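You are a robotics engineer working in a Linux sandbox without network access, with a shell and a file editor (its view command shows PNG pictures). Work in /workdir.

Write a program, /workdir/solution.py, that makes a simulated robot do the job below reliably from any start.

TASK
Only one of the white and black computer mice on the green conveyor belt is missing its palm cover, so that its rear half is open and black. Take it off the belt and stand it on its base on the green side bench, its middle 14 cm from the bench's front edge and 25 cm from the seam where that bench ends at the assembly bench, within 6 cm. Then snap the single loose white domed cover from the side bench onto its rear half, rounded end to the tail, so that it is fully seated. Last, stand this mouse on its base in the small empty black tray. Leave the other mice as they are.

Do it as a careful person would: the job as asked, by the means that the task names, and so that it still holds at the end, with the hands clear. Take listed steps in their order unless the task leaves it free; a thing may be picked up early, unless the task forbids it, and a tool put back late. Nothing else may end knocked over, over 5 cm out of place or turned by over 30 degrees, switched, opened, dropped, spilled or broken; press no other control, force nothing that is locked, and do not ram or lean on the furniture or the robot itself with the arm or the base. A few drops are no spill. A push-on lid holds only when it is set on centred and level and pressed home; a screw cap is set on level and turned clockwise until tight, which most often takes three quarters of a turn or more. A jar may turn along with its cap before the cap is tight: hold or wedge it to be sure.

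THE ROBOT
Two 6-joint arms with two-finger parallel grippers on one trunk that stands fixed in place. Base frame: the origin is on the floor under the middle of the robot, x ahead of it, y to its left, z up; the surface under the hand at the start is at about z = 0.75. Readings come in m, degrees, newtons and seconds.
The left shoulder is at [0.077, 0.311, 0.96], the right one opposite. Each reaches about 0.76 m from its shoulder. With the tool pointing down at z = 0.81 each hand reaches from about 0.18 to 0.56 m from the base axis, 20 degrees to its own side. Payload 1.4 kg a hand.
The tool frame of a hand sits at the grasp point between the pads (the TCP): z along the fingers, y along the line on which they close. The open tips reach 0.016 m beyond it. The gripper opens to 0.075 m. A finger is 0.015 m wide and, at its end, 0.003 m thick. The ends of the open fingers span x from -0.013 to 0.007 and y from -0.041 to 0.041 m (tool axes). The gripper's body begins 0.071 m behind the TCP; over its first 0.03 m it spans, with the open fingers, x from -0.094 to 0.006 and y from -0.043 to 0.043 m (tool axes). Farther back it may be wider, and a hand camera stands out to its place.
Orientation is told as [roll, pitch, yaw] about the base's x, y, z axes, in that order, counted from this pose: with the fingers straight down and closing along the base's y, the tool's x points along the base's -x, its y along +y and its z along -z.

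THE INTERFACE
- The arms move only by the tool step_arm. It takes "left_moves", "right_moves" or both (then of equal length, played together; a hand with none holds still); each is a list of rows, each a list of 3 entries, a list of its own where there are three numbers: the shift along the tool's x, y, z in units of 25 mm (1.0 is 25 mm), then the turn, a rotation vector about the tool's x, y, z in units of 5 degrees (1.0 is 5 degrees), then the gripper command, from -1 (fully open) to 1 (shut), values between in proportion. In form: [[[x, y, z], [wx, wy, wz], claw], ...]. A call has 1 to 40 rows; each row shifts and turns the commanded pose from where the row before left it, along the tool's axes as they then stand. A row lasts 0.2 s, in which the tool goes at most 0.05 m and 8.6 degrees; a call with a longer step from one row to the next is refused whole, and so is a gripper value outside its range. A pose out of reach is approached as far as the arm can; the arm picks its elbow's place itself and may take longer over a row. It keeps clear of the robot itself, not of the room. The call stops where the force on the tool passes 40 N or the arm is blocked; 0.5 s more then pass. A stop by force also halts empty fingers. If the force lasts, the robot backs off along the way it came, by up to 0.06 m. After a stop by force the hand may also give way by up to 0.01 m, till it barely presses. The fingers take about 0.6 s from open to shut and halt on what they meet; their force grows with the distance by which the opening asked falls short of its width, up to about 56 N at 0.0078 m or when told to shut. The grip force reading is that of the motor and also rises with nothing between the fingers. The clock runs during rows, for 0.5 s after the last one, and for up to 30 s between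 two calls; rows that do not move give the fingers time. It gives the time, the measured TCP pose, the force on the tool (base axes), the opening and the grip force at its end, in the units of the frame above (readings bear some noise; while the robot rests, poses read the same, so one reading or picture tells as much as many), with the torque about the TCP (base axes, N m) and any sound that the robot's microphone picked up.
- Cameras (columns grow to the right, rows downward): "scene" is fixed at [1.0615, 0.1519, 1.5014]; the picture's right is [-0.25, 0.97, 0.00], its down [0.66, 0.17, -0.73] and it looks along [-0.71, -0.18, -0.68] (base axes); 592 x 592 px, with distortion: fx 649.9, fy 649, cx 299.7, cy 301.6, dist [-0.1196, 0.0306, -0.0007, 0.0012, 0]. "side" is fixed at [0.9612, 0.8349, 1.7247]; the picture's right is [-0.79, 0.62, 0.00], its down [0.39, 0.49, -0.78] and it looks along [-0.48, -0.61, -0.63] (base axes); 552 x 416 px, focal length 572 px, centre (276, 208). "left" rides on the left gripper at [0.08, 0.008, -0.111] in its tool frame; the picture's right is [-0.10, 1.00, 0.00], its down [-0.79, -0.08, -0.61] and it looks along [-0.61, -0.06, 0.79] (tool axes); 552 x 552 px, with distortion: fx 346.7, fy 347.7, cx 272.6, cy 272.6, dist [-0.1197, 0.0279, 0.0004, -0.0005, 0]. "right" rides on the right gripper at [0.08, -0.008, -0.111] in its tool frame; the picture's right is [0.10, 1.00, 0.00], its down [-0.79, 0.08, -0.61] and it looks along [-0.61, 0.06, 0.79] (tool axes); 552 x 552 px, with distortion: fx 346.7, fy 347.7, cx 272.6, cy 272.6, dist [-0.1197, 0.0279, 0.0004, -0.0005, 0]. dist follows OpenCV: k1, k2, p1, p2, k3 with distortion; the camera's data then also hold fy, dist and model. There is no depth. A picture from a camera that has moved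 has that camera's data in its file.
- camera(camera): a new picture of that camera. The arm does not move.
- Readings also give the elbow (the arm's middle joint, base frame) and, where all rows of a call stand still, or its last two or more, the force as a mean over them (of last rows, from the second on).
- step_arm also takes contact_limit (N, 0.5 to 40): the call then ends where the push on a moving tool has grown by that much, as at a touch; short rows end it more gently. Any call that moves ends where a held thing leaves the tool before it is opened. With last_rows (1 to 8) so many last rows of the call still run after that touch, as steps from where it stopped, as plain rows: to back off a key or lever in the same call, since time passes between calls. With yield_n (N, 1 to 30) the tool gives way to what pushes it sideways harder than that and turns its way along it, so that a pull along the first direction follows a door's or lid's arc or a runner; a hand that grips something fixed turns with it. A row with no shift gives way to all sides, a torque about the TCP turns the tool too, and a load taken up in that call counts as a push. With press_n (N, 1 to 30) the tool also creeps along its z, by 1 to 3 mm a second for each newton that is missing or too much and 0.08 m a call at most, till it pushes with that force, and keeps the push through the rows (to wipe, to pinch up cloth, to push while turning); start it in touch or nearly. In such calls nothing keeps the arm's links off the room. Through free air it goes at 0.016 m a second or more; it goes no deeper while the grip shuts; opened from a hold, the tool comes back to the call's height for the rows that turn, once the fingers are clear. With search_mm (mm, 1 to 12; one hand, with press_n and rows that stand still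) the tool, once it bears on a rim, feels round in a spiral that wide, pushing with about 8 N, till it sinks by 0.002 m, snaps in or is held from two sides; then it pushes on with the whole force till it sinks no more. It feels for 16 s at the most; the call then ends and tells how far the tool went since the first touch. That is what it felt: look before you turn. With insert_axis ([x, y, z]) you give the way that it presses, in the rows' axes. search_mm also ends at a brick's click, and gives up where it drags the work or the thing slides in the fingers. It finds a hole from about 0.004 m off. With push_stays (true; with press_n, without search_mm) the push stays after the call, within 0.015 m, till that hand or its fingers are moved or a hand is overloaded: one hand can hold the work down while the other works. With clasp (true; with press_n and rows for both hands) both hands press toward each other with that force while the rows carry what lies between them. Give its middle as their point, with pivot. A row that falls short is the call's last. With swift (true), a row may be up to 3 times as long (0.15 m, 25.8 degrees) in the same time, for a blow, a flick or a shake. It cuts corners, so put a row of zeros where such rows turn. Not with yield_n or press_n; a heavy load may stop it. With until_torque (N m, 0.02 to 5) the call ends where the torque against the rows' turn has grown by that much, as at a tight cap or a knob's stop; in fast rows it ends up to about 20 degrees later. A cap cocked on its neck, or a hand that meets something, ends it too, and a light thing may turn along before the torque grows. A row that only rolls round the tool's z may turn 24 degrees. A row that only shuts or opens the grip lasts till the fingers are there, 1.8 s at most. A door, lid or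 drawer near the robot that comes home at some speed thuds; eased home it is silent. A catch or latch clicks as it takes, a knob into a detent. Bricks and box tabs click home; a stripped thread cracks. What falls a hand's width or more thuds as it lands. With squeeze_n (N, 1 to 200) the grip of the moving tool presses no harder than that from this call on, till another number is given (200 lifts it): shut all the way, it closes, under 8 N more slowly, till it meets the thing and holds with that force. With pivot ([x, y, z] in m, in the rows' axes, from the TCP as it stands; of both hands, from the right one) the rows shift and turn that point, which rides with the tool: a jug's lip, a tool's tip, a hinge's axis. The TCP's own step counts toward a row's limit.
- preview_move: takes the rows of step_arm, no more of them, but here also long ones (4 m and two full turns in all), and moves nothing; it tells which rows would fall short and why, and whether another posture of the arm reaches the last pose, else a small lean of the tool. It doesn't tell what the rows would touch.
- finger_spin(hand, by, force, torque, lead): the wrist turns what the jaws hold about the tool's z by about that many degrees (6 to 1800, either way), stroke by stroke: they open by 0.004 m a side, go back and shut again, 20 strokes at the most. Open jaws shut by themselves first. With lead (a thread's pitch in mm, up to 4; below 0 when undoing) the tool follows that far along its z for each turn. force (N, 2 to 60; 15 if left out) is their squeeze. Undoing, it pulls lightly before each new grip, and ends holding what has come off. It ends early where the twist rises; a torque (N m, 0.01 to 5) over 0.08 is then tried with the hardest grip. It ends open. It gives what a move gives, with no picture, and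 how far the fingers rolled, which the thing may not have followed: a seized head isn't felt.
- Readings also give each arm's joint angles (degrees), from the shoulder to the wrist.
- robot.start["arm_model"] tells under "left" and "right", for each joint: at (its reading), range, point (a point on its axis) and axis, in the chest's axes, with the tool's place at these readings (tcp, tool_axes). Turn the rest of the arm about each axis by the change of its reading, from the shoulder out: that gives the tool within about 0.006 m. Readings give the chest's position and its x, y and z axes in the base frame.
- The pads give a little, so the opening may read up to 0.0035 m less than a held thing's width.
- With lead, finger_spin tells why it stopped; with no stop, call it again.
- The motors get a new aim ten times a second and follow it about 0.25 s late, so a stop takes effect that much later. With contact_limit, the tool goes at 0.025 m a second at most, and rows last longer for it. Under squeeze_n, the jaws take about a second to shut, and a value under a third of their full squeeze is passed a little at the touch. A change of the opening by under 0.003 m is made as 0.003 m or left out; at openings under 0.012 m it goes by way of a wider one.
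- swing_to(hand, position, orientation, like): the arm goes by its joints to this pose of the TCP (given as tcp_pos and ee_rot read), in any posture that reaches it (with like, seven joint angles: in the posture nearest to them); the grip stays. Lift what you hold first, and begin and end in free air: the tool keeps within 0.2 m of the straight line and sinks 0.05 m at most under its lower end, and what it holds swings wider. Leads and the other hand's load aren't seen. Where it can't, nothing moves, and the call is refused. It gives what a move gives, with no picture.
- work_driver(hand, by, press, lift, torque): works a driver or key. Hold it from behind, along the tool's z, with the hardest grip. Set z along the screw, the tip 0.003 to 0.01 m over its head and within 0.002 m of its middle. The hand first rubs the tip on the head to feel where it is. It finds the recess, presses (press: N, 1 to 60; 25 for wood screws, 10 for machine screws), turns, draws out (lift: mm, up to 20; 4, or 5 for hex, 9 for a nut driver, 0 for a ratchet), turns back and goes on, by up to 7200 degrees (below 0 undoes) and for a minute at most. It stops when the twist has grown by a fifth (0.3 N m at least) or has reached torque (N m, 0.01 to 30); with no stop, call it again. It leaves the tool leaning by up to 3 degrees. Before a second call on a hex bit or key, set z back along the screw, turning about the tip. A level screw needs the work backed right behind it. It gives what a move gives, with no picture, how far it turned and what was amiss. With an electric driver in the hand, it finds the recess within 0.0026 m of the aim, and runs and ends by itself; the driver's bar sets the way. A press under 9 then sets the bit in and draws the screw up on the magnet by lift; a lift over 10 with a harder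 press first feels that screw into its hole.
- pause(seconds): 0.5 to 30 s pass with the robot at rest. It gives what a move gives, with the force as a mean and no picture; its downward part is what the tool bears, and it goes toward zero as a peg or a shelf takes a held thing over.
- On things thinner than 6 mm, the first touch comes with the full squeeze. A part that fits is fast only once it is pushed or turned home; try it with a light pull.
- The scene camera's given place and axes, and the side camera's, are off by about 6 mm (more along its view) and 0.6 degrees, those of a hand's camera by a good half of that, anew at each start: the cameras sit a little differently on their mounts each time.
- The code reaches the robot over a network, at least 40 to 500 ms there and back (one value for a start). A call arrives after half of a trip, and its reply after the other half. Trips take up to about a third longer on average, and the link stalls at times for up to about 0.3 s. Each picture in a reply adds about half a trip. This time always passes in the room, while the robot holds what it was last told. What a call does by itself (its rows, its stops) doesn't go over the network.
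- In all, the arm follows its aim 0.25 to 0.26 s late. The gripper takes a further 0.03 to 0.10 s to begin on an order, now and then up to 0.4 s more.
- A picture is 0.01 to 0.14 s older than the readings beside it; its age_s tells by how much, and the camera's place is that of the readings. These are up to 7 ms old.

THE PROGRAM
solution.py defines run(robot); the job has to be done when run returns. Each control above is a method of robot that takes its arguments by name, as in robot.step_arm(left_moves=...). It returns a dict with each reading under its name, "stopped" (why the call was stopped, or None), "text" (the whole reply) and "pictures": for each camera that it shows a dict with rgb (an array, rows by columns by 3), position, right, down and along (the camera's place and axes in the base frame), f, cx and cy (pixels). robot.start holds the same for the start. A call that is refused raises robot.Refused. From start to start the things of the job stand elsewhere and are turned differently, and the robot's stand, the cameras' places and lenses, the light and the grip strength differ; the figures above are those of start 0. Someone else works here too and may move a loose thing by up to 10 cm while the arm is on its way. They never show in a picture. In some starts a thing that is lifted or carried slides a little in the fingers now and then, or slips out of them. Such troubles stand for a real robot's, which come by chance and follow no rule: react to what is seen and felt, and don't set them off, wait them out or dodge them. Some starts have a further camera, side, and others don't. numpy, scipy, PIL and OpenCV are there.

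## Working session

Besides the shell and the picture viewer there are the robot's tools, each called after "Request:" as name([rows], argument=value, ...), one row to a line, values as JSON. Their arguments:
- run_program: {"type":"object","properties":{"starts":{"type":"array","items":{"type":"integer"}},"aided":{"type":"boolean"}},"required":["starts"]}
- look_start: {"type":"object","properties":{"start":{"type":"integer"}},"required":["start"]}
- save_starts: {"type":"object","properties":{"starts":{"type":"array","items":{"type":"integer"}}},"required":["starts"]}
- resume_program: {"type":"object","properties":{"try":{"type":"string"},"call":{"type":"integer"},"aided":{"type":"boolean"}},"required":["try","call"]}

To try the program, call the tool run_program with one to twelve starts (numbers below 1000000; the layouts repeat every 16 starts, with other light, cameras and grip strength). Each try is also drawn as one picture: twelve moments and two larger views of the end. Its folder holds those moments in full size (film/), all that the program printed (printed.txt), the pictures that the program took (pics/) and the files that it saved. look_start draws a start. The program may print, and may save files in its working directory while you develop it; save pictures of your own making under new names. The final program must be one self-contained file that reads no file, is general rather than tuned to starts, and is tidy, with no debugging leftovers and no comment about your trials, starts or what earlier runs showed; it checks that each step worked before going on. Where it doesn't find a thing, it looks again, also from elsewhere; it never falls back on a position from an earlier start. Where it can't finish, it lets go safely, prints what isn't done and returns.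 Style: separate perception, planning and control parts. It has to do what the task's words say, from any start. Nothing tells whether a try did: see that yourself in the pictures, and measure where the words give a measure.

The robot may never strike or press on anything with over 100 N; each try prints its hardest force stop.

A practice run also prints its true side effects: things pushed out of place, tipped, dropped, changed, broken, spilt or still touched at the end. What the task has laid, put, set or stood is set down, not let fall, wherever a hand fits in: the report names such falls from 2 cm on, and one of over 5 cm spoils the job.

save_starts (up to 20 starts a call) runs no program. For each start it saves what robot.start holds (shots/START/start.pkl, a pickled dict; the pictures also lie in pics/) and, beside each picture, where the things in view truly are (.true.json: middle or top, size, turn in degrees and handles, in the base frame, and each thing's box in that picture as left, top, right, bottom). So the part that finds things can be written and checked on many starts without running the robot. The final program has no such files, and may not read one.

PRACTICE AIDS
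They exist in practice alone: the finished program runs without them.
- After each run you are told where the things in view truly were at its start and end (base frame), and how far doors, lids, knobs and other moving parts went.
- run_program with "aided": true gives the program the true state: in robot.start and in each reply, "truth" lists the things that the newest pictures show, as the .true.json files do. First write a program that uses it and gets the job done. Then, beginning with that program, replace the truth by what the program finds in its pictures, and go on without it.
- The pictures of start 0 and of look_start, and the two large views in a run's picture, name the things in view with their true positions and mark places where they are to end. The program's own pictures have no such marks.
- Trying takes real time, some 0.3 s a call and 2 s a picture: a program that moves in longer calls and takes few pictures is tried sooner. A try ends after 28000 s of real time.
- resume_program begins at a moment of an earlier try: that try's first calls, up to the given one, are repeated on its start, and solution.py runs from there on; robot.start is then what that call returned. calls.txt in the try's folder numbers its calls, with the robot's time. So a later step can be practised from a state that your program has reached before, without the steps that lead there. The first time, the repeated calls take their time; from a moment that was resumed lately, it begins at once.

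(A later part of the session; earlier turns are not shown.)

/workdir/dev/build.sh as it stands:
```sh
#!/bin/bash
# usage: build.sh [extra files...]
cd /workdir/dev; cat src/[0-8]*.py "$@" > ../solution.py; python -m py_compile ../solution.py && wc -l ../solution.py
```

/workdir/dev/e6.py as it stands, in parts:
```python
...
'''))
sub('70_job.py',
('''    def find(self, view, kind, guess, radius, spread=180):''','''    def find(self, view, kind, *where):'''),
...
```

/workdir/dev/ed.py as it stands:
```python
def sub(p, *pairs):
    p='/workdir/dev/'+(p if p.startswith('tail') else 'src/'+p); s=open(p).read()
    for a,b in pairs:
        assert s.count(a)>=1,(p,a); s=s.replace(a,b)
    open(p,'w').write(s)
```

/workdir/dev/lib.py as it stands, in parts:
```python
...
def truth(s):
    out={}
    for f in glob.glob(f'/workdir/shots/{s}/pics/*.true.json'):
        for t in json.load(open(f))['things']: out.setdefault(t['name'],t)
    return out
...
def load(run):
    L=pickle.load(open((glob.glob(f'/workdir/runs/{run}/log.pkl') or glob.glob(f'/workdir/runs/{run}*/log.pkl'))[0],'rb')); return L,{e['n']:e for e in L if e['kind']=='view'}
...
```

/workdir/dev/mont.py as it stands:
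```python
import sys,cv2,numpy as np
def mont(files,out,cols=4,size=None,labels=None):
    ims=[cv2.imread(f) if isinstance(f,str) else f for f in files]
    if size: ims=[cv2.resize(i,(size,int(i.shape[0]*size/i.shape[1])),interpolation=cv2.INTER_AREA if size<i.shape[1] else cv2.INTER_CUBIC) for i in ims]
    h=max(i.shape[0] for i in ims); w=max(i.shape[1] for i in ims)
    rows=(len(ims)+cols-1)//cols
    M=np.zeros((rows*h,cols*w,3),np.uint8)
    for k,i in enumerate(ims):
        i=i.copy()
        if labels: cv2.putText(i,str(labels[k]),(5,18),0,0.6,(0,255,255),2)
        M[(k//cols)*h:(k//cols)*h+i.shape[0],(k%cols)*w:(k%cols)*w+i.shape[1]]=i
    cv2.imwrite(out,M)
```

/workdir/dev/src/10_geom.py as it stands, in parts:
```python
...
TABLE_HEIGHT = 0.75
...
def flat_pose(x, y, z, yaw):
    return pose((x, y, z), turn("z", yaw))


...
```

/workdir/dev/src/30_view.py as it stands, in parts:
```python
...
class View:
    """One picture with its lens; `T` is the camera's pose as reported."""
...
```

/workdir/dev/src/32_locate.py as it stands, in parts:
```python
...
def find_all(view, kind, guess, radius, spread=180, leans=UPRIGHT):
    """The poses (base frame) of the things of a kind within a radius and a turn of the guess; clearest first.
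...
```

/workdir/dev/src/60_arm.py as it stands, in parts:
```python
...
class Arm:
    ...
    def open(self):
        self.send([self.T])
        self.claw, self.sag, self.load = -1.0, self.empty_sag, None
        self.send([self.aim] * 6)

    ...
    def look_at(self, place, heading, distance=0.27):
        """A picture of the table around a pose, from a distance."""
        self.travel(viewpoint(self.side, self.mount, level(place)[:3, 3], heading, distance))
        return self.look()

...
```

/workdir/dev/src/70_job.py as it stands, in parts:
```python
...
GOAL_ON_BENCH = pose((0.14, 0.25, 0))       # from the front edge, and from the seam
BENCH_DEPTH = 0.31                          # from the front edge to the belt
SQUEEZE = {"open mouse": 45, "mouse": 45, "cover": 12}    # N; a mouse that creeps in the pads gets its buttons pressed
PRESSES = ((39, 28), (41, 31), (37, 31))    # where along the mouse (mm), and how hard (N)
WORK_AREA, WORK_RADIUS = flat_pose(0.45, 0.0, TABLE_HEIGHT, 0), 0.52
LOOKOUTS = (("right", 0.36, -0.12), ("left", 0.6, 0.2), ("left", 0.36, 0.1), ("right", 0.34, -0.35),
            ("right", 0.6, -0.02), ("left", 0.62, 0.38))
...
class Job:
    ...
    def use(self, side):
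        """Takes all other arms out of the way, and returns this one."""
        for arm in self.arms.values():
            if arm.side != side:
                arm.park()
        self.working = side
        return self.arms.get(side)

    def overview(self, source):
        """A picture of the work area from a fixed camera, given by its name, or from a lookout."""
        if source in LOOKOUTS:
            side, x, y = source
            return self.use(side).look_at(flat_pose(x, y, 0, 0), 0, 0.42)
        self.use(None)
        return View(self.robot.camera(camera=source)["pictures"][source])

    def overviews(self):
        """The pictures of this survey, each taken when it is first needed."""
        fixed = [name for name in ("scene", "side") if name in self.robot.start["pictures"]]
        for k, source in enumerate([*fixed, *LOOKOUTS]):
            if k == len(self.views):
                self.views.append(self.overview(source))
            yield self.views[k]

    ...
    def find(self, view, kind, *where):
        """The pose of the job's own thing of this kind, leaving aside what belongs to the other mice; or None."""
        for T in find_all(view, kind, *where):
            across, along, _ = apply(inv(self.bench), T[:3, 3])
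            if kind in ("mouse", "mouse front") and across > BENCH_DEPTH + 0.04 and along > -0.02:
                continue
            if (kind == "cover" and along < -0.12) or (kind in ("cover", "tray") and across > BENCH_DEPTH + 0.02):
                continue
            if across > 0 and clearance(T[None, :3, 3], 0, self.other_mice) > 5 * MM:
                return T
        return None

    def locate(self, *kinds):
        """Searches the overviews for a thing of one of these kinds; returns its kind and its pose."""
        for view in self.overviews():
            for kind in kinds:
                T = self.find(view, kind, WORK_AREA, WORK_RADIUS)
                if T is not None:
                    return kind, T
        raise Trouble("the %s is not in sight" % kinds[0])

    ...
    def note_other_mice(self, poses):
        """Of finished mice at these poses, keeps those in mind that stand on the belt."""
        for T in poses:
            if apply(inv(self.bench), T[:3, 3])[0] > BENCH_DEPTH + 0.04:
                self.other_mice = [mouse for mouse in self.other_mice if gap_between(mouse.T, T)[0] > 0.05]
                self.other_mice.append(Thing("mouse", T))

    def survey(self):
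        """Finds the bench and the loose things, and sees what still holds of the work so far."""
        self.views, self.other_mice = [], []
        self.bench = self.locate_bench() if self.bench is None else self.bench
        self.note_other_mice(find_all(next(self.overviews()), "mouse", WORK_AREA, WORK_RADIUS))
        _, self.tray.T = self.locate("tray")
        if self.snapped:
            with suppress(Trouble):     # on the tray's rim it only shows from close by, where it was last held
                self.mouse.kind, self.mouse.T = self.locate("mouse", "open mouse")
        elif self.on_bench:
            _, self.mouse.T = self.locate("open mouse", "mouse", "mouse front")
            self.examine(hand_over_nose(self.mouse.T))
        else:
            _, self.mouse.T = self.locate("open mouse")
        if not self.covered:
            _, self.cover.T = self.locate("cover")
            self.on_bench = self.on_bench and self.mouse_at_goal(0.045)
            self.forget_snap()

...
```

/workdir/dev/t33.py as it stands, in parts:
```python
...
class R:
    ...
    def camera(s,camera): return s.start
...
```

```bash
cd /workdir/dev; python - <<'E'
import json,glob
for x in json.load(open(glob.glob('/workdir/shots/2/pics/*scene.true.json')[0]))['things']:
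    if 'guide' not in x['name']: print({k:v for k,v in x.items() if k!='box'})
E
```

```text
{'name': 'loose-covered mouse', 'centre': [0.607, 0.21, 0.772], 'size': [0.066, 0.126, 0.039], 'yaw': 120.0, 'tilt': 0, 'foot_top_z': [0.753, 0.792]}
{'name': 'side bench', 'top': [0.34, 0.13, 0.75], 'size': [0.42, 0.25], 'yaw': -90.0}
{'name': 'black tray', 'top': [0.272, -0.299, 0.754], 'size': [0.126, 0.146], 'yaw': 167.0}
{'name': 'white palm cover', 'centre': [0.34, -0.02, 0.762], 'size': [0.066, 0.049, 0.031], 'yaw': -90.0, 'tilt': 9, 'foot_top_z': [0.743, 0.781]}
{'name': 'black parts tray', 'centre': [0.272, -0.299, 0.76], 'size': [0.14, 0.16, 0.02], 'yaw': 167.0, 'tilt': 0, 'foot_top_z': [0.75, 0.77]}
{'name': 'left mouse button', 'centre': [0.558, 0.026, 0.78], 'handles': [[0.543, 0.032, 0.78]], 'moves': 'turns', 'axis': [-0.26, -0.97, 0.0], 'pivot': [0.591, 0.036, 0.787], 'now': -0.0, 'shut_open': [0.0, 1.0]}
{'name': 'yellow thumb button', 'centre': [0.568, 0.01, 0.775], 'moves': 'slides', 'axis': [0.26, 0.97, 0.0], 'now': -0.0, 'shut_open': [0.0, 0.001]}
{'name': 'scroll wheel', 'centre': [0.555, 0.046, 0.777], 'moves': 'turns', 'axis': [-0.26, -0.97, 0.0], 'pivot': [0.555, 0.046, 0.777], 'now': -0.0, 'shut_open': [0.0, 360.0]}
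```

```bash
cd /workdir/dev; cat > t37.py <<'E'
from lib import *
for s in range(16):
    t=truth(s); g=lambda n:np.array(t[n].get('centre') or t[n].get('top'))
    b=g('side bench'); 
    print(s,b[:2],*[(g(n)-b+[.14,.24,0])[:2] for n in ('white palm cover','black tray','loose-covered mouse')],(g('scroll wheel')-b+[.14,.24,0])[:2])
E
python t37.py
```

```text
0 [0.34 0.08] [0.14 0.09] [ 0.12 -0.12] [0.38 0.33] [0.36 0.16]Traceback (most recent call last):
  File "/workdir/dev/t37.py", line 5, in <module>
    print(s,b[:2],*[(g(n)-b+[.14,.24,0])[:2] for n in ('white palm cover','black tray','loose-covered mouse')],(g('scroll wheel')-b+[.14,.24,0])[:2])
                                                                                                                ~^^^^^^^^^^^^^^^^
  File "/workdir/dev/t37.py", line 3, in <lambda>
    t=truth(s); g=lambda n:np.array(t[n].get('centre') or t[n].get('top'))
                                    ~^^^
KeyError: 'scroll wheel'
```

```bash
cd /workdir/dev; cat > t37.py <<'E'
from lib import *
for s in range(16):
    t=truth(s); g=lambda n:np.array(t[n].get('centre') or t[n].get('top'))
    b=g('side bench'); 
    print(s,b[:2],*[(n[:6],(g(n)-b+[.14,.24,0])[:2].round(2).tolist()) for n in t if n in ('white palm cover','black tray') or n.endswith('mouse')])
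E
python t37.py
```

```text
0 [0.34 0.08] ('loose-', [0.38, 0.33]) ('black ', [0.12, -0.12]) ('white ', [0.14, 0.09])
1 [0.29 0.13] ('loose-', [0.38, 0.32]) ('black ', [0.08, -0.2]) ('white ', [0.14, 0.09])
2 [0.34 0.13] ('loose-', [0.41, 0.32]) ('black ', [0.07, -0.19]) ('white ', [0.14, 0.09])
3 [0.34 0.08] ('loose-', [0.4, 0.3]) ('black ', [0.12, -0.17]) ('white ', [0.14, 0.09])
4 [0.34 0.13] ('loose-', [0.38, 0.31]) ('black ', [0.09, -0.19]) ('white ', [0.14, 0.09])
5 [0.34 0.08] ('loose-', [0.44, 0.29]) ('black ', [0.15, -0.2]) ('white ', [0.14, 0.09])
6 [0.39 0.13] ('loose-', [0.44, 0.31]) ('black ', [0.16, -0.11]) ('white ', [0.14, 0.09])
7 [0.34 0.08] ('loose-', [0.42, 0.36]) ('black ', [0.09, -0.16]) ('white ', [0.14, 0.09])
8 [0.34 0.08] ('loose-', [0.49, 0.34]) ('black ', [0.17, -0.2]) ('white ', [0.14, 0.09])
9 [0.34 0.13] ('loose-', [0.43, 0.35]) ('black ', [0.16, -0.21]) ('white ', [0.14, 0.09])
10 [0.39 0.18] ('loose-', [0.45, 0.25]) ('black ', [0.17, -0.09]) ('white ', [0.14, 0.09])
11 [0.34 0.13] ('loose-', [0.38, 0.27]) ('black ', [0.12, -0.08]) ('white ', [0.14, 0.09]) ('finish', [0.4, 0.46])
12 [0.29 0.18] ('loose-', [0.46, 0.31]) ('black ', [0.17, -0.09]) ('white ', [0.14, 0.09])
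13 [0.34 0.08] ('loose-', [0.49, 0.35]) ('black ', [0.16, -0.12]) ('white ', [0.14, 0.09])
14 [0.34 0.08] ('loose-', [0.51, 0.32]) ('black ', [0.18, -0.13]) ('white ', [0.14, 0.09]) ('finish', [0.38, 0.81])
15 [0.34 0.13] ('loose-', [0.44, 0.3]) ('black ', [0.15, -0.16]) ('white ', [0.14, 0.09])
```

```bash
cd /workdir/dev; python - <<'E'
from ed import sub
sub('70_job.py',
("BENCH_DEPTH = 0.31                          # from the front edge to the belt","BENCH_DEPTH = 0.30                          # from the front edge to the belt"),
("WORK_AREA, WORK_RADIUS = flat_pose(0.45, 0.0, TABLE_HEIGHT, 0), 0.52","WORK_AREA = flat_pose(0.45, 0.0, TABLE_HEIGHT, 0), 0.52   # its middle and its radius"),
('''        """A picture of the work area from a fixed camera, given by its name, or from a lookout."""
        if source in LOOKOUTS:
            side, x, y = source
            return self.use(side).look_at(flat_pose(x, y, 0, 0), 0, 0.42)
        self.use(None)
        return View(self.robot.camera(camera=source)["pictures"][source])
''','''        """A picture from a fixed camera, given by its name, or from a lookout; and the area that it serves for."""
        if source in LOOKOUTS:
            side, x, y = source
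            middle = flat_pose(x, y, TABLE_HEIGHT, 0)
            return self.use(side).look_at(middle, 0, 0.42), (middle, 0.26)
        self.use(None)
        return View(self.robot.camera(camera=source)["pictures"][source]), WORK_AREA
'''),
('''            if kind in ("mouse", "mouse front") and across > BENCH_DEPTH + 0.04 and along > -0.02:
                continue
            if (kind == "cover" and along < -0.12) or (kind in ("cover", "tray") and across > BENCH_DEPTH + 0.02):
                continue
''','''            if (kind != "open mouse" and across > BENCH_DEPTH) or (kind == "cover" and along < -0.12):
                continue
'''),
('''        for view in self.overviews():
            for kind in kinds:
                T = self.find(view, kind, WORK_AREA, WORK_RADIUS)
''','''        for view, area in self.overviews():
            for kind in kinds:
                T = self.find(view, kind, *area)
'''),
('''        for view in self.overviews():
            views.append(view)''','''        for view, _ in self.overviews():
            views.append(view)'''),
("[0] > BENCH_DEPTH + 0.04:","[0] > BENCH_DEPTH:"),
('''        self.note_other_mice(find_all(next(self.overviews()), "mouse", WORK_AREA, WORK_RADIUS))
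''','''        view, area = next(self.overviews())
        self.note_other_mice(find_all(view, "mouse", *area))
'''))
E
grep -n "WORK_RADIUS" -r src *.py | head; cat t33.py
```

```text
e1.py:106:                T = self.find(view, kind, WORK_AREA, WORK_RADIUS)
e1.py:124:        mice = find_all(next(self.overviews()), "mouse", WORK_AREA, WORK_RADIUS)
e4.py:3:('''        mice = find_all(next(self.overviews()), "mouse", WORK_AREA, WORK_RADIUS)
e4.py:7:        self.note_other_mice(find_all(next(self.overviews()), "mouse", WORK_AREA, WORK_RADIUS))
t34.py:11:    print('   wide',[(h[:2,3]/MM).round() for h in search(v,WHOLE_MOUSE,WORK_AREA,WORK_RADIUS,np.arange(-180,181,15))[:10]])
from lib import *
class R:
    def __init__(s,st): s.start=st
    def camera(s,camera): return s.start
def noarm(self,side):
    assert side is None, 'lookout'
Job.use=noarm
for s in map(int,sys.argv[1:]):
    st=pickle.load(open(f'/workdir/shots/{s}/start.pkl','rb')); T=truth(s); j=Job(R(st)); t0=time.time()
    try: j.survey()
    except Exception as e: print(s,'FAIL',repr(e)); continue
    bx,by=T['side bench']['top'][:2]; m=T['loose-covered mouse']; tr=T['black tray']
    g=j.bench@GOAL_ON_BENCH
    print(s,len(j.views),'goal',((g[:2,3]-[bx,by+.01])/MM).round(),'mouse',((j.mouse.T[:2,3]-m['centre'][:2])/MM).round(),round(wrap(yaw_of(j.mouse.T)-m['yaw'])),'cover',((j.cover.T[:2,3]-[bx,by-.15])/MM).round(),round(wrap(yaw_of(j.cover.T)+90)),'tray',((j.tray.T[:2,3]-tr['top'][:2])/MM).round(),len(j.other_mice),'%.0fs'%(time.time()-t0))
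```

```bash
cd /workdir/dev; cat > faults.py <<'E'
FAULTS = {0: ('move', 'survey', 'mouse', (-30, 90, 20), 0), 1: ('move', 'inspect', 'mouse', (20, 60, 15), 0), 3: ('move', 'inspect', 'cover', (50, -70, 30), 0),
          4: ('move', 'rehearse', 'mouse', (40, 60, 20), 0), 6: ('move', 'rehearse', 'tray', (60, -60, 20), 0), 7: ('move', 'rehearse', 'tray', (-10, 30, 0), 0),
          8: ('move', 'rehearse', 'mouse', (-20, 15, 5), 0), 2: ('drop', 'mouse', 60)}
E
./build.sh tail.py fault.py faults.py
```

```text
1693 ../solution.py
```

Request:
run_program(starts=[0,1,3,4,6,7,8,2])

```text
start 0: the program ran to its end; ended at 346 s after 186 calls; force stops 0; side effects: none; picture: runs/032_start0/film.png
truly, at the start (base frame, m): loose-covered mouse middle [0.583, 0.174, 0.772], turned 64.0 degrees; side bench top [0.34, 0.08, 0.75], turned -90.0 degrees; black tray top [0.318, -0.278, 0.754], turned 28.0 degrees; bag of light guides middle [0.355, 0.5, 0.798], turned -90.0 degrees; white palm cover middle [0.34, -0.07, 0.762], turned -90.0 degrees; black parts tray middle [0.318, -0.278, 0.76], turned 28.0 degrees; frosted light guide middle [0.515, -0.215, 0.757], turned -81.0 degrees; left mouse button middle [0.554, 0.639, 0.78], turned to -0.0 degrees (shut 0.0, open 1.0); frosted light guide middle [0.53, -0.238, 0.759], turned 0.0 degrees; left mouse button middle [0.558, -0.024, 0.78], turned to -0.0 degrees (shut 0.0, open 1.0); frosted light guide middle [0.543, -0.225, 0.752], turned -157.0 degrees; frosted light guide middle [0.545, -0.239, 0.758], turned -134.0 degrees; yellow thumb button middle [0.568, -0.04, 0.775], slid to -0.0 (shut 0.0, open 0.001); scroll wheel middle [0.555, -0.004, 0.777], turned to -0.0 degrees (shut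 0.0, open 360.0); right mouse button middle [0.562, 0.674, 0.78], turned to -0.0 degrees (shut 0.0, open 1.0); frosted light guide middle [0.548, -0.251, 0.76], turned -110.0 degrees
truly, at the end (base frame, m): loose-covered mouse middle [0.319, -0.278, 0.773], turned 20.0 degrees; side bench top [0.34, 0.08, 0.75], turned -90.0 degrees; black tray top [0.318, -0.278, 0.754], turned 28.0 degrees; bag of light guides middle [0.355, 0.5, 0.798], turned -90.0 degrees; right mouse button middle [0.311, -0.309, 0.781], turned to -0.0 degrees (shut 0.0, open 1.0); scroll wheel middle [0.33, -0.31, 0.778], turned to -0.0 degrees (shut 0.0, open 360.0); yellow speed button middle [0.322, -0.287, 0.788], slid to -0.0 (shut 0.0, open 0.001); left mouse button middle [0.345, -0.297, 0.781], turned to -0.0 degrees (shut 0.0, open 1.0); frosted light guide middle [0.315, -0.268, 0.782], turned 20.0 degrees; yellow thumb button middle [0.352, -0.279, 0.776], slid to -0.0 (shut 0.0, open 0.001); black parts tray middle [0.318, -0.278, 0.76], turned 28.0 degrees; white palm cover middle [0.306, -0.241, 0.778], turned 20.0 degrees; right mouse button middle [0.574, 0.318, 0.78], turned to -0.0 degrees (shut 0.0, open 1.0); scroll wheel middle [0.566, 0.3, 0.777], turned to -0.0 degrees (shut 0.0, open 360.0); frosted light guide middle [0.53, -0.238, 0.759], turned 0.0 degrees; frosted light guide middle [0.556, -0.268, 0.761], turned -111.0 degrees
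truly, parts that move: left mouse button turns from 0 (shut) to 1 (open) degrees: -0 at the start, -0 to -0 on the way, -0 at the end; left mouse button turns from 0 (shut) to 1 (open) degrees: -0 at the start, -0 to -0 on the way, -0 at the end; yellow thumb button slides from 0 (shut) to 1 (open) mm: -0 at the start, -0 to -0 on the way, -0 at the end; scroll wheel turns from 0 (shut) to 360 (open) degrees: -0 at the start, -0 to -0 on the way, -0 at the end; right mouse button turns from 0 (shut) to 1 (open) degrees: -0 at the start, -0 to -0 on the way, -0 at the end; left mouse button turns from 0 (shut) to 1 (open) degrees: -0 at the start, -0 to -0 on the way, -0 at the end; yellow speed button slides from 0 (shut) to 1 (open) mm: -0 at the start, -0 to -0 on the way, -0 at the end; right mouse button turns from 0 (shut) to 1 (open) degrees: -0 at the start, -0 to -0 on the way, -0 at the end
Looking again, because the left arm was stopped
Done.
end 186 t=345

start 1: the program ran to its end; ended at 324 s after 182 calls; force stops 0; side effects: none; picture: runs/032_start1/film.png
truly, at the start (base frame, m): loose-covered mouse middle [0.527, 0.21, 0.772], turned -153.0 degrees; side bench top [0.29, 0.13, 0.75], turned -90.0 degrees; black tray top [0.233, -0.307, 0.754], turned 3.0 degrees; bag of light guides middle [0.305, 0.55, 0.798], turned -90.0 degrees; frosted light guide middle [0.465, -0.165, 0.757], turned -81.0 degrees; frosted light guide middle [0.48, -0.188, 0.759], turned 0.0 degrees; frosted light guide middle [0.495, -0.189, 0.758], turned -134.0 degrees; frosted light guide middle [0.505, -0.214, 0.77], turned -180.0 degrees; frosted light guide middle [0.498, -0.201, 0.76], turned -110.0 degrees; frosted light guide middle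 [0.493, -0.175, 0.752], turned -157.0 degrees; white palm cover middle [0.29, -0.02, 0.762], turned -90.0 degrees; frosted light guide middle [0.506, -0.218, 0.761], turned -111.0 degrees; frosted light guide middle [0.52, -0.202, 0.767], turned 52.0 degrees; frosted light guide middle [0.512, -0.224, 0.754], turned -131.0 degrees; frosted light guide middle [0.52, -0.225, 0.762], turned -8.0 degrees; frosted light guide middle [0.55, -0.192, 0.766], turned -148.0 degrees
truly, at the end (base frame, m): loose-covered mouse middle [0.229, -0.304, 0.773], turned -156.0 degrees; side bench top [0.29, 0.13, 0.75], turned -90.0 degrees; black tray top [0.233, -0.307, 0.754], turned 3.0 degrees; bag of light guides middle [0.305, 0.55, 0.798], turned -90.0 degrees; white palm cover middle [0.245, -0.34, 0.778], turned -156.0 degrees; frosted light guide middle [0.233, -0.314, 0.782], turned -156.0 degrees; yellow speed button middle [0.225, -0.295, 0.788], slid to -0.0 (shut 0.0, open 0.001); yellow thumb button middle [0.196, -0.305, 0.776], slid to -0.0 (shut 0.0, open 0.001); black parts tray middle [0.233, -0.307, 0.76], turned 3.0 degrees; left mouse button middle [0.202, -0.287, 0.781], turned to -0.0 degrees (shut 0.0, open 1.0); right mouse button middle [0.235, -0.273, 0.781], turned to -0.0 degrees (shut 0.0, open 1.0); scroll wheel middle [0.215, -0.273, 0.778], turned to 0.0 degrees (shut 0.0, open 360.0); right mouse button middle [0.524, 0.368, 0.78], turned to -0.0 degrees (shut 0.0, open 1.0); scroll wheel middle [0.516, 0.35, 0.777], turned to -0.0 degrees (shut 0.0, open 360.0); left mouse button middle [0.524, 0.332, 0.78], turned to -0.0 degrees (shut 0.0, open 1.0); yellow speed button middle [0.541, 0.35, 0.787], slid to -0.0 (shut 0.0, open 0.001)
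truly, parts that move: right mouse button turns from 0 (shut) to 1 (open) degrees: -0 at the start, -0 to -0 on the way, -0 at the end; scroll wheel turns from 0 (shut) to 360 (open) degrees: -0 at the start, -0 to -0 on the way, -0 at the end; left mouse button turns from 0 (shut) to 1 (open) degrees: -0 at the start, -0 to -0 on the way, -0 at the end; yellow speed button slides from 0 (shut) to 1 (open) mm: -0 at the start, -0 to -0 on the way, -0 at the end; left mouse button turns from 0 (shut) to 1 (open) degrees: -0 at the start, -0 to -0 on the way, -0 at the end; yellow thumb button slides from 0 (shut) to 1 (open) mm: -0 at the start, -0 to -0 on the way, -0 at the end; scroll wheel turns from 0 (shut) to 360 (open) degrees: -0 at the start, -0 to -0 on the way, -0 at the end; left mouse button turns from 0 (shut) to 1 (open) degrees: -0 at the start, -0 to -0 on the way, -0 at the end
Looking again, because the open mouse is not where it was
Done.
end 182 t=324

start 3: the program ran to its end; ended at 328 s after 155 calls; force stops 0; side effects: none; picture: runs/032_start3/film.png
truly, at the start (base frame, m): loose-covered mouse middle [0.597, 0.141, 0.772], turned -150.0 degrees; side bench top [0.34, 0.08, 0.75], turned -90.0 degrees; black tray top [0.317, -0.334, 0.754], turned -41.0 degrees; bag of light guides middle [0.355, 0.5, 0.798], turned -90.0 degrees; black parts tray middle [0.317, -0.334, 0.76], turned -41.0 degrees; white palm cover middle [0.34, -0.07, 0.762], turned -90.0 degrees; frosted light guide middle [0.515, -0.215, 0.757], turned -81.0 degrees; frosted light guide middle [0.53, -0.238, 0.759], turned 0.0 degrees; frosted light guide middle [0.545, -0.239, 0.758], turned -134.0 degrees; frosted light guide middle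 [0.548, -0.251, 0.76], turned -110.0 degrees; frosted light guide middle [0.543, -0.225, 0.752], turned -157.0 degrees; frosted light guide middle [0.555, -0.264, 0.77], turned -180.0 degrees; frosted light guide middle [0.556, -0.268, 0.761], turned -111.0 degrees; left mouse button middle [0.554, 0.639, 0.78], turned to -0.0 degrees (shut 0.0, open 1.0); yellow thumb button middle [0.564, 0.623, 0.775], slid to -0.0 (shut 0.0, open 0.001); frosted light guide middle [0.57, -0.252, 0.767], turned 52.0 degrees
truly, at the end (base frame, m): loose-covered mouse middle [0.316, -0.334, 0.773], turned -49.0 degrees; side bench top [0.34, 0.08, 0.75], turned -90.0 degrees; black tray top [0.317, -0.334, 0.754], turned -41.0 degrees; bag of light guides middle [0.355, 0.5, 0.798], turned -90.0 degrees; left mouse button middle [0.308, -0.365, 0.781], turned to -0.0 degrees (shut 0.0, open 1.0); scroll wheel middle [0.29, -0.357, 0.778], turned to 0.0 degrees (shut 0.0, open 360.0); yellow speed button middle [0.308, -0.34, 0.788], slid to -0.0 (shut 0.0, open 0.001); yellow thumb button middle [0.326, -0.366, 0.776], slid to -0.0 (shut 0.0, open 0.001); right mouse button middle [0.284, -0.338, 0.781], turned to -0.0 degrees (shut 0.0, open 1.0); frosted light guide middle [0.324, -0.327, 0.782], turned -49.0 degrees; black parts tray middle [0.317, -0.334, 0.76], turned -41.0 degrees; white palm cover middle [0.345, -0.309, 0.778], turned -49.0 degrees; left mouse button middle [0.554, 0.639, 0.78], turned to -0.0 degrees (shut 0.0, open 1.0); yellow thumb button middle [0.564, 0.623, 0.775], slid to -0.0 (shut 0.0, open 0.001); right mouse button middle [0.574, 0.318, 0.78], turned to -0.0 degrees (shut 0.0, open 1.0); scroll wheel middle [0.566, 0.3, 0.777], turned to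 -0.0 degrees (shut 0.0, open 360.0)
truly, parts that move: left mouse button turns from 0 (shut) to 1 (open) degrees: -0 at the start, -0 to -0 on the way, -0 at the end; yellow thumb button slides from 0 (shut) to 1 (open) mm: -0 at the start, -0 to -0 on the way, -0 at the end; right mouse button turns from 0 (shut) to 1 (open) degrees: -0 at the start, -0 to -0 on the way, -0 at the end; scroll wheel turns from 0 (shut) to 360 (open) degrees: -0 at the start, -0 to -0 on the way, 0 at the end; right mouse button turns from 0 (shut) to 1 (open) degrees: -0 at the start, -0 to -0 on the way, -0 at the end; scroll wheel turns from 0 (shut) to 360 (open) degrees: -0 at the start, -0 to -0 on the way, -0 at the end; right mouse button turns from 0 (shut) to 1 (open) degrees: -0 at the start, -0 to -0 on the way, -0 at the end; left mouse button turns from 0 (shut) to 1 (open) degrees: -0 at the start, -0 to -0 on the way, -0 at the end
Done.
end 155 t=327

start 4: the program ran to its end; ended at 642 s after 324 calls; force stops 0; side effects: none; picture: runs/032_start4/film.png
truly, at the start (base frame, m): loose-covered mouse middle [0.577, 0.2, 0.772], turned -74.0 degrees; side bench top [0.34, 0.13, 0.75], turned -90.0 degrees; black tray top [0.292, -0.299, 0.754], turned 143.0 degrees; bag of light guides middle [0.355, 0.55, 0.798], turned -90.0 degrees; white palm cover middle [0.34, -0.02, 0.762], turned -90.0 degrees; black parts tray middle [0.292, -0.299, 0.76], turned 143.0 degrees; frosted light guide middle [0.515, -0.165, 0.757], turned -81.0 degrees; left mouse button middle [0.554, 0.689, 0.78], turned to -0.0 degrees (shut 0.0, open 1.0); frosted light guide middle [0.53, -0.188, 0.759], turned 0.0 degrees; right mouse button middle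 [0.574, 0.368, 0.78], turned to -0.0 degrees (shut 0.0, open 1.0); frosted light guide middle [0.545, -0.189, 0.758], turned -134.0 degrees; frosted light guide middle [0.543, -0.175, 0.752], turned -157.0 degrees; frosted light guide middle [0.548, -0.201, 0.76], turned -110.0 degrees; frosted light guide middle [0.555, -0.214, 0.77], turned -180.0 degrees; scroll wheel middle [0.566, 0.35, 0.777], turned to -0.0 degrees (shut 0.0, open 360.0); right mouse button middle [0.562, 0.724, 0.78], turned to -0.0 degrees (shut 0.0, open 1.0)
truly, at the end (base frame, m): loose-covered mouse middle [0.292, -0.302, 0.773], turned 151.0 degrees; side bench top [0.34, 0.13, 0.75], turned -90.0 degrees; black tray top [0.292, -0.299, 0.754], turned 143.0 degrees; bag of light guides middle [0.355, 0.55, 0.798], turned -90.0 degrees; white palm cover middle [0.273, -0.336, 0.778], turned 152.0 degrees; frosted light guide middle [0.287, -0.311, 0.782], turned 151.0 degrees; yellow speed button middle [0.296, -0.293, 0.788], slid to -0.0 (shut 0.0, open 0.001); right mouse button middle [0.321, -0.287, 0.781], turned to -0.0 degrees (shut 0.0, open 1.0); yellow thumb button middle [0.271, -0.276, 0.776], slid to -0.0 (shut 0.0, open 0.001); black parts tray middle [0.292, -0.299, 0.76], turned 143.0 degrees; left mouse button middle [0.289, -0.27, 0.781], turned to -0.0 degrees (shut 0.0, open 1.0); scroll wheel middle [0.308, -0.271, 0.778], turned to 0.0 degrees (shut 0.0, open 360.0); right mouse button middle [0.574, 0.368, 0.78], turned to -0.0 degrees (shut 0.0, open 1.0); scroll wheel middle [0.566, 0.35, 0.777], turned to -0.0 degrees (shut 0.0, open 360.0); left mouse button middle [0.574, 0.332, 0.78], turned to -0.0 degrees (shut 0.0, open 1.0); yellow speed button middle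 [0.591, 0.35, 0.787], slid to -0.0 (shut 0.0, open 0.001)
truly, parts that move: left mouse button turns from 0 (shut) to 1 (open) degrees: -0 at the start, -0 to -0 on the way, -0 at the end; right mouse button turns from 0 (shut) to 1 (open) degrees: -0 at the start, -0 to -0 on the way, -0 at the end; scroll wheel turns from 0 (shut) to 360 (open) degrees: -0 at the start, -0 to -0 on the way, 0 at the end; right mouse button turns from 0 (shut) to 1 (open) degrees: -0 at the start, -0 to -0 on the way, -0 at the end; right mouse button turns from 0 (shut) to 1 (open) degrees: -0 at the start, -0 to -0 on the way, -0 at the end; left mouse button turns from 0 (shut) to 1 (open) degrees: -0 at the start, -0 to -0 on the way, -0 at the end; yellow speed button slides from 0 (shut) to 1 (open) mm: -0 at the start, -0 to -0 on the way, -0 at the end; left mouse button turns from 0 (shut) to 1 (open) degrees: -0 at the start, -0 to -0 on the way, -0 at the end
Looking again, because the open mouse is not where it was
Looking again, because the cover is not where it was
Done.
end 324 t=641

start 6: the program ran to its end; ended at 716 s after 215 calls; force stops 0; side effects: none; picture: runs/032_start6/film.png
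truly, at the start (base frame, m): loose-covered mouse middle [0.694, 0.196, 0.772], turned 77.0 degrees; side bench top [0.39, 0.13, 0.75], turned -90.0 degrees; black tray top [0.414, -0.223, 0.754], turned 88.0 degrees; bag of light guides middle [0.405, 0.55, 0.798], turned -90.0 degrees; white palm cover middle [0.39, -0.02, 0.762], turned -90.0 degrees; black parts tray middle [0.414, -0.223, 0.76], turned 88.0 degrees; frosted light guide middle [0.565, -0.165, 0.757], turned -81.0 degrees; frosted light guide middle [0.58, -0.188, 0.759], turned 0.0 degrees; frosted light guide middle [0.593, -0.175, 0.752], turned -157.0 degrees; frosted light guide middle [0.595, -0.189, 0.758], turned -134.0 degrees; frosted light guide middle [0.598, -0.201, 0.76], turned -110.0 degrees; frosted light guide middle [0.605, -0.214, 0.77], turned -180.0 degrees; frosted light guide middle [0.606, -0.218, 0.761], turned -111.0 degrees; left mouse button middle [0.608, 0.026, 0.78], turned to -0.0 degrees (shut 0.0, open 1.0); scroll wheel middle [0.605, 0.046, 0.777], turned to -0.0 degrees (shut 0.0, open 360.0); frosted light guide middle [0.62, -0.202, 0.767], turned 52.0 degrees
truly, at the end (base frame, m): loose-covered mouse middle [0.388, 0.137, 0.769], turned 142.0 degrees; side bench top [0.39, 0.13, 0.75], turned -90.0 degrees; black tray top [0.414, -0.223, 0.754], turned 88.0 degrees; bag of light guides middle [0.405, 0.55, 0.798], turned -90.0 degrees; black parts tray middle [0.414, -0.223, 0.76], turned 88.0 degrees; yellow thumb button middle [0.372, 0.166, 0.772], slid to -0.0 (shut 0.0, open 0.001); left mouse button middle [0.391, 0.169, 0.777], turned to -0.0 degrees (shut 0.0, open 1.0); scroll wheel middle [0.41, 0.164, 0.774], turned to -0.0 degrees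 (shut 0.0, open 360.0); yellow speed button middle [0.394, 0.144, 0.784], slid to -0.0 (shut 0.0, open 0.001); right mouse button middle [0.419, 0.146, 0.777], turned to -0.0 degrees (shut 0.0, open 1.0); scroll wheel middle [0.616, 0.35, 0.777], turned to -0.0 degrees (shut 0.0, open 360.0); right mouse button middle [0.624, 0.368, 0.78], turned to -0.0 degrees (shut 0.0, open 1.0); frosted light guide middle [0.382, 0.128, 0.778], turned 142.0 degrees; left mouse button middle [0.624, 0.332, 0.78], turned to -0.0 degrees (shut 0.0, open 1.0); yellow speed button middle [0.641, 0.35, 0.787], slid to -0.0 (shut 0.0, open 0.001); yellow thumb button middle [0.638, 0.319, 0.775], slid to -0.0 (shut 0.0, open 0.001)
truly, parts that move: left mouse button turns from 0 (shut) to 1 (open) degrees: -0 at the start, -0 to -0 on the way, -0 at the end; scroll wheel turns from 0 (shut) to 360 (open) degrees: -0 at the start, -0 to -0 on the way, -0 at the end; right mouse button turns from 0 (shut) to 1 (open) degrees: -0 at the start, -0 to -0 on the way, -0 at the end; yellow speed button slides from 0 (shut) to 1 (open) mm: -0 at the start, -0 to -0 on the way, -0 at the end; yellow thumb button slides from 0 (shut) to 1 (open) mm: -0 at the start, -0 to -0 on the way, -0 at the end; left mouse button turns from 0 (shut) to 1 (open) degrees: -0 at the start, -0 to -0 on the way, -0 at the end; scroll wheel turns from 0 (shut) to 360 (open) degrees: -0 at the start, -0 to -0 on the way, -0 at the end; left mouse button turns from 0 (shut) to 1 (open) degrees: -0 at the start, -0 to -0 on the way, -0 at the end
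Looking again, because The truth value of an array with more than one element is ambiguous. Use a.any() or a.all()
Looking again, because The truth value of an array with more than one element is ambiguous. Use a.any() or a.all()
Looking again, because The truth value of an array with more than one element is ambiguous. Use a.any() or a.all()
Looking again, because The truth value of an array with

start 7: the program ran to its end; ended at 731 s after 191 calls; force stops 0; side effects: none; picture: runs/032_start7/film.png
truly, at the start (base frame, m): loose-covered mouse middle [0.625, 0.195, 0.772], turned 99.0 degrees; side bench top [0.34, 0.08, 0.75], turned -90.0 degrees; black tray top [0.289, -0.324, 0.754], turned 54.0 degrees; white palm cover middle [0.34, -0.07, 0.762], turned -90.0 degrees; bag of light guides middle [0.355, 0.5, 0.798], turned -90.0 degrees; black parts tray middle [0.289, -0.324, 0.76], turned 54.0 degrees; frosted light guide middle [0.515, -0.215, 0.757], turned -81.0 degrees; frosted light guide middle [0.53, -0.238, 0.759], turned 0.0 degrees; frosted light guide middle [0.543, -0.225, 0.752], turned -157.0 degrees; left mouse button middle [0.558, -0.024, 0.78], turned to -0.0 degrees (shut 0.0, open 1.0); frosted light guide middle [0.545, -0.239, 0.758], turned -134.0 degrees; yellow thumb button middle [0.568, -0.04, 0.775], slid to -0.0 (shut 0.0, open 0.001); frosted light guide middle [0.548, -0.251, 0.76], turned -110.0 degrees; scroll wheel middle [0.555, -0.004, 0.777], turned to -0.0 degrees (shut 0.0, open 360.0); frosted light guide middle [0.555, -0.264, 0.77], turned -180.0 degrees; yellow speed button middle [0.579, -0.011, 0.787], slid to -0.0 (shut 0.0, open 0.001)
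truly, at the end (base frame, m): loose-covered mouse middle [0.338, 0.094, 0.769], turned 61.0 degrees; side bench top [0.34, 0.08, 0.75], turned -90.0 degrees; black tray top [0.289, -0.324, 0.754], turned 54.0 degrees; bag of light guides middle [0.355, 0.5, 0.798], turned -90.0 degrees; black parts tray middle [0.289, -0.324, 0.76], turned 54.0 degrees; left mouse button middle [0.554, 0.639, 0.78], turned to -0.0 degrees (shut 0.0, open 1.0); scroll wheel middle [0.55, 0.659, 0.777], turned to -0.0 degrees (shut 0.0, open 360.0); right mouse button middle [0.574, 0.318, 0.78], turned to -0.0 degrees (shut 0.0, open 1.0); yellow speed button middle [0.574, 0.653, 0.787], slid to -0.0 (shut 0.0, open 0.001); scroll wheel middle [0.566, 0.3, 0.777], turned to -0.0 degrees (shut 0.0, open 360.0); right mouse button middle [0.562, 0.674, 0.78], turned to -0.0 degrees (shut 0.0, open 1.0); frosted light guide middle [0.53, -0.238, 0.759], turned 0.0 degrees; frosted light guide middle [0.556, -0.268, 0.761], turned -111.0 degrees; frosted light guide middle [0.555, -0.264, 0.77], turned -180.0 degrees; frosted light guide middle [0.548, -0.251, 0.76], turned -110.0 degrees; frosted light guide middle [0.57, -0.275, 0.762], turned -8.0 degrees
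truly, parts that move: left mouse button turns from 0 (shut) to 1 (open) degrees: -0 at the start, -0 to -0 on the way, -0 at the end; yellow thumb button slides from 0 (shut) to 1 (open) mm: -0 at the start, -0 to -0 on the way, -0 at the end; scroll wheel turns from 0 (shut) to 360 (open) degrees: -0 at the start, -0 to -0 on the way, -0 at the end; yellow speed button slides from 0 (shut) to 1 (open) mm: -0 at the start, -0 to -0 on the way, -0 at the end; left mouse button turns from 0 (shut) to 1 (open) degrees: -0 at the start, -0 to -0 on the way, -0 at the end; left mouse button turns from 0 (shut) to 1 (open) degrees: -0 at the start, -0 to -0 on the way, -0 at the end; scroll wheel turns from 0 (shut) to 360 (open) degrees: -0 at the start, -0 to -0 on the way, -0 at the end; right mouse button turns from 0 (shut) to 1 (open) degrees: -0 at the start, -0 to -0 on the way, -0 at the end
Looking again, because The truth value of an array with more than one element is ambiguous. Use a.any() or a.all()
Looking again, because The truth value of an array with more than one element is ambiguous. Use a.any() or a.all()
Looking again, because The truth value of an array with more than one element is ambiguous. Use a.any() or a.all()
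Looking again, because The truth value of an array with

start 8: the program ran to its end; ended at 282 s after 155 calls; force stops 0; side effects: none; picture: runs/032_start8/film.png
truly, at the start (base frame, m): loose-covered mouse middle [0.695, 0.179, 0.772], turned -116.0 degrees; side bench top [0.34, 0.08, 0.75], turned -90.0 degrees; black tray top [0.366, -0.364, 0.754], turned -168.0 degrees; white palm cover middle [0.34, -0.07, 0.762], turned -90.0 degrees; bag of light guides middle [0.355, 0.5, 0.798], turned -90.0 degrees; frosted light guide middle [0.515, -0.215, 0.757], turned -81.0 degrees; frosted light guide middle [0.53, -0.238, 0.759], turned 0.0 degrees; frosted light guide middle [0.543, -0.225, 0.752], turned -157.0 degrees; frosted light guide middle [0.545, -0.239, 0.758], turned -134.0 degrees; black parts tray middle [0.366, -0.364, 0.76], turned -168.0 degrees; frosted light guide middle [0.548, -0.251, 0.76], turned -110.0 degrees; frosted light guide middle [0.555, -0.264, 0.77], turned -180.0 degrees; frosted light guide middle [0.556, -0.268, 0.761], turned -111.0 degrees; frosted light guide middle [0.57, -0.252, 0.767], turned 52.0 degrees; frosted light guide middle [0.562, -0.274, 0.754], turned -131.0 degrees; left mouse button middle [0.558, -0.024, 0.78], turned to -0.0 degrees (shut 0.0, open 1.0)
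truly, at the end (base frame, m): loose-covered mouse middle [0.368, -0.366, 0.773], turned 177.0 degrees; side bench top [0.34, 0.08, 0.75], turned -90.0 degrees; black tray top [0.366, -0.364, 0.754], turned -168.0 degrees; bag of light guides middle [0.355, 0.5, 0.798], turned -90.0 degrees; white palm cover middle [0.366, -0.405, 0.778], turned 177.0 degrees; frosted light guide middle [0.367, -0.377, 0.782], turned 177.0 degrees; yellow speed button middle [0.368, -0.357, 0.788], slid to -0.0 (shut 0.0, open 0.001); yellow thumb button middle [0.338, -0.352, 0.776], slid to -0.0 (shut 0.0, open 0.001); left mouse button middle [0.351, -0.339, 0.781], turned to -0.0 degrees (shut 0.0, open 1.0); scroll wheel middle [0.369, -0.332, 0.778], turned to 0.0 degrees (shut 0.0, open 360.0); right mouse button middle [0.387, -0.341, 0.781], turned to -0.0 degrees (shut 0.0, open 1.0); black parts tray middle [0.366, -0.364, 0.76], turned -168.0 degrees; left mouse button middle [0.554, 0.639, 0.78], turned to -0.0 degrees (shut 0.0, open 1.0); frosted light guide middle [0.53, -0.238, 0.759], turned 0.0 degrees; frosted light guide middle [0.555, -0.264, 0.77], turned -180.0 degrees; frosted light guide middle [0.556, -0.268, 0.761], turned -111.0 degrees
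truly, parts that move: left mouse button turns from 0 (shut) to 1 (open) degrees: -0 at the start, -0 to -0 on the way, -0 at the end; right mouse button turns from 0 (shut) to 1 (open) degrees: -0 at the start, -0 to -0 on the way, -0 at the end; right mouse button turns from 0 (shut) to 1 (open) degrees: -0 at the start, -0 to -0 on the way, -0 at the end; scroll wheel turns from 0 (shut) to 360 (open) degrees: -0 at the start, -0 to -0 on the way, 0 at the end; yellow thumb button slides from 0 (shut) to 1 (open) mm: -0 at the start, -0 to -0 on the way, -0 at the end; yellow speed button slides from 0 (shut) to 1 (open) mm: -0 at the start, -0 to -0 on the way, -0 at the end; left mouse button turns from 0 (shut) to 1 (open) degrees: -0 at the start, -0 to -0 on the way, -0 at the end; scroll wheel turns from 0 (shut) to 360 (open) degrees: -0 at the start, -0 to -0 on the way, -0 at the end
Done.
end 155 t=282

start 2: the program ran to its end; ended at 1219 s after 389 calls; force stops 0; side effects: none; picture: runs/032_start2/film.png
truly, at the start (base frame, m): loose-covered mouse middle [0.607, 0.21, 0.772], turned 120.0 degrees; side bench top [0.34, 0.13, 0.75], turned -90.0 degrees; black tray top [0.272, -0.299, 0.754], turned 167.0 degrees; white palm cover middle [0.34, -0.02, 0.762], turned -90.0 degrees; bag of light guides middle [0.355, 0.55, 0.798], turned -90.0 degrees; black parts tray middle [0.272, -0.299, 0.76], turned 167.0 degrees; frosted light guide middle [0.515, -0.165, 0.757], turned -81.0 degrees; frosted light guide middle [0.53, -0.188, 0.759], turned 0.0 degrees; frosted light guide middle [0.543, -0.175, 0.752], turned -157.0 degrees; frosted light guide middle [0.545, -0.189, 0.758], turned -134.0 degrees; frosted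 light guide middle [0.548, -0.201, 0.76], turned -110.0 degrees; left mouse button middle [0.558, 0.026, 0.78], turned to -0.0 degrees (shut 0.0, open 1.0); frosted light guide middle [0.555, -0.214, 0.77], turned -180.0 degrees; yellow thumb button middle [0.568, 0.01, 0.775], slid to -0.0 (shut 0.0, open 0.001); scroll wheel middle [0.555, 0.046, 0.777], turned to -0.0 degrees (shut 0.0, open 360.0); frosted light guide middle [0.556, -0.218, 0.761], turned -111.0 degrees
truly, at the end (base frame, m): loose-covered mouse middle [0.25, -0.265, 0.782], turned -179.0 degrees; side bench top [0.34, 0.13, 0.75], turned -90.0 degrees; black tray top [0.272, -0.299, 0.754], turned 167.0 degrees; bag of light guides middle [0.355, 0.55, 0.798], turned -90.0 degrees; white palm cover middle [0.251, -0.304, 0.782], turned -179.0 degrees; frosted light guide middle [0.25, -0.277, 0.789], turned -179.0 degrees; black parts tray middle [0.272, -0.299, 0.76], turned 167.0 degrees; yellow speed button middle [0.249, -0.258, 0.799], slid to -0.0 (shut 0.0, open 0.001); right mouse button middle [0.267, -0.24, 0.794], turned to -0.0 degrees (shut 0.0, open 1.0); yellow thumb button middle [0.219, -0.254, 0.785], slid to -0.0 (shut 0.0, open 0.001); left mouse button middle [0.231, -0.24, 0.792], turned to -0.0 degrees (shut 0.0, open 1.0); scroll wheel middle [0.249, -0.232, 0.791], turned to -0.0 degrees (shut 0.0, open 360.0); right mouse button middle [0.574, 0.368, 0.78], turned to -0.0 degrees (shut 0.0, open 1.0); scroll wheel middle [0.566, 0.35, 0.777], turned to -0.0 degrees (shut 0.0, open 360.0); left mouse button middle [0.574, 0.332, 0.78], turned to -0.0 degrees (shut 0.0, open 1.0); yellow speed button middle [0.591, 0.35, 0.787], slid to -0.0 (shut 0.0, open 0.001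)
truly, parts that move: left mouse button turns from 0 (shut) to 1 (open) degrees: -0 at the start, -0 to -0 on the way, -0 at the end; yellow thumb button slides from 0 (shut) to 1 (open) mm: -0 at the start, -0 to -0 on the way, -0 at the end; scroll wheel turns from 0 (shut) to 360 (open) degrees: -0 at the start, -0 to -0 on the way, -0 at the end; right mouse button turns from 0 (shut) to 1 (open) degrees: -0 at the start, -0 to -0 on the way, -0 at the end; scroll wheel turns from 0 (shut) to 360 (open) degrees: -0 at the start, -0 to -0 on the way, -0 at the end; left mouse button turns from 0 (shut) to 1 (open) degrees: -0 at the start, -0 to -0 on the way, -0 at the end; yellow speed button slides from 0 (shut) to 1 (open) mm: -0 at the start, -0 to -0 on the way, -0 at the end; left mouse button turns from 0 (shut) to 1 (open) degrees: -0 at the start, -0 to -0 on the way, -0 at the end
Looking again, because injected drop
Looking again, because the hand does not get to the mouse
Looking again, because no hand can take the mouse
Looking again, because the left arm was stopped
Looking again, because no hand can take the mouse
Looking again, because the left arm was stopped
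Looking again, because no hand can take the mouse
Looking again, because no hand can take the mouse
Looking a
```

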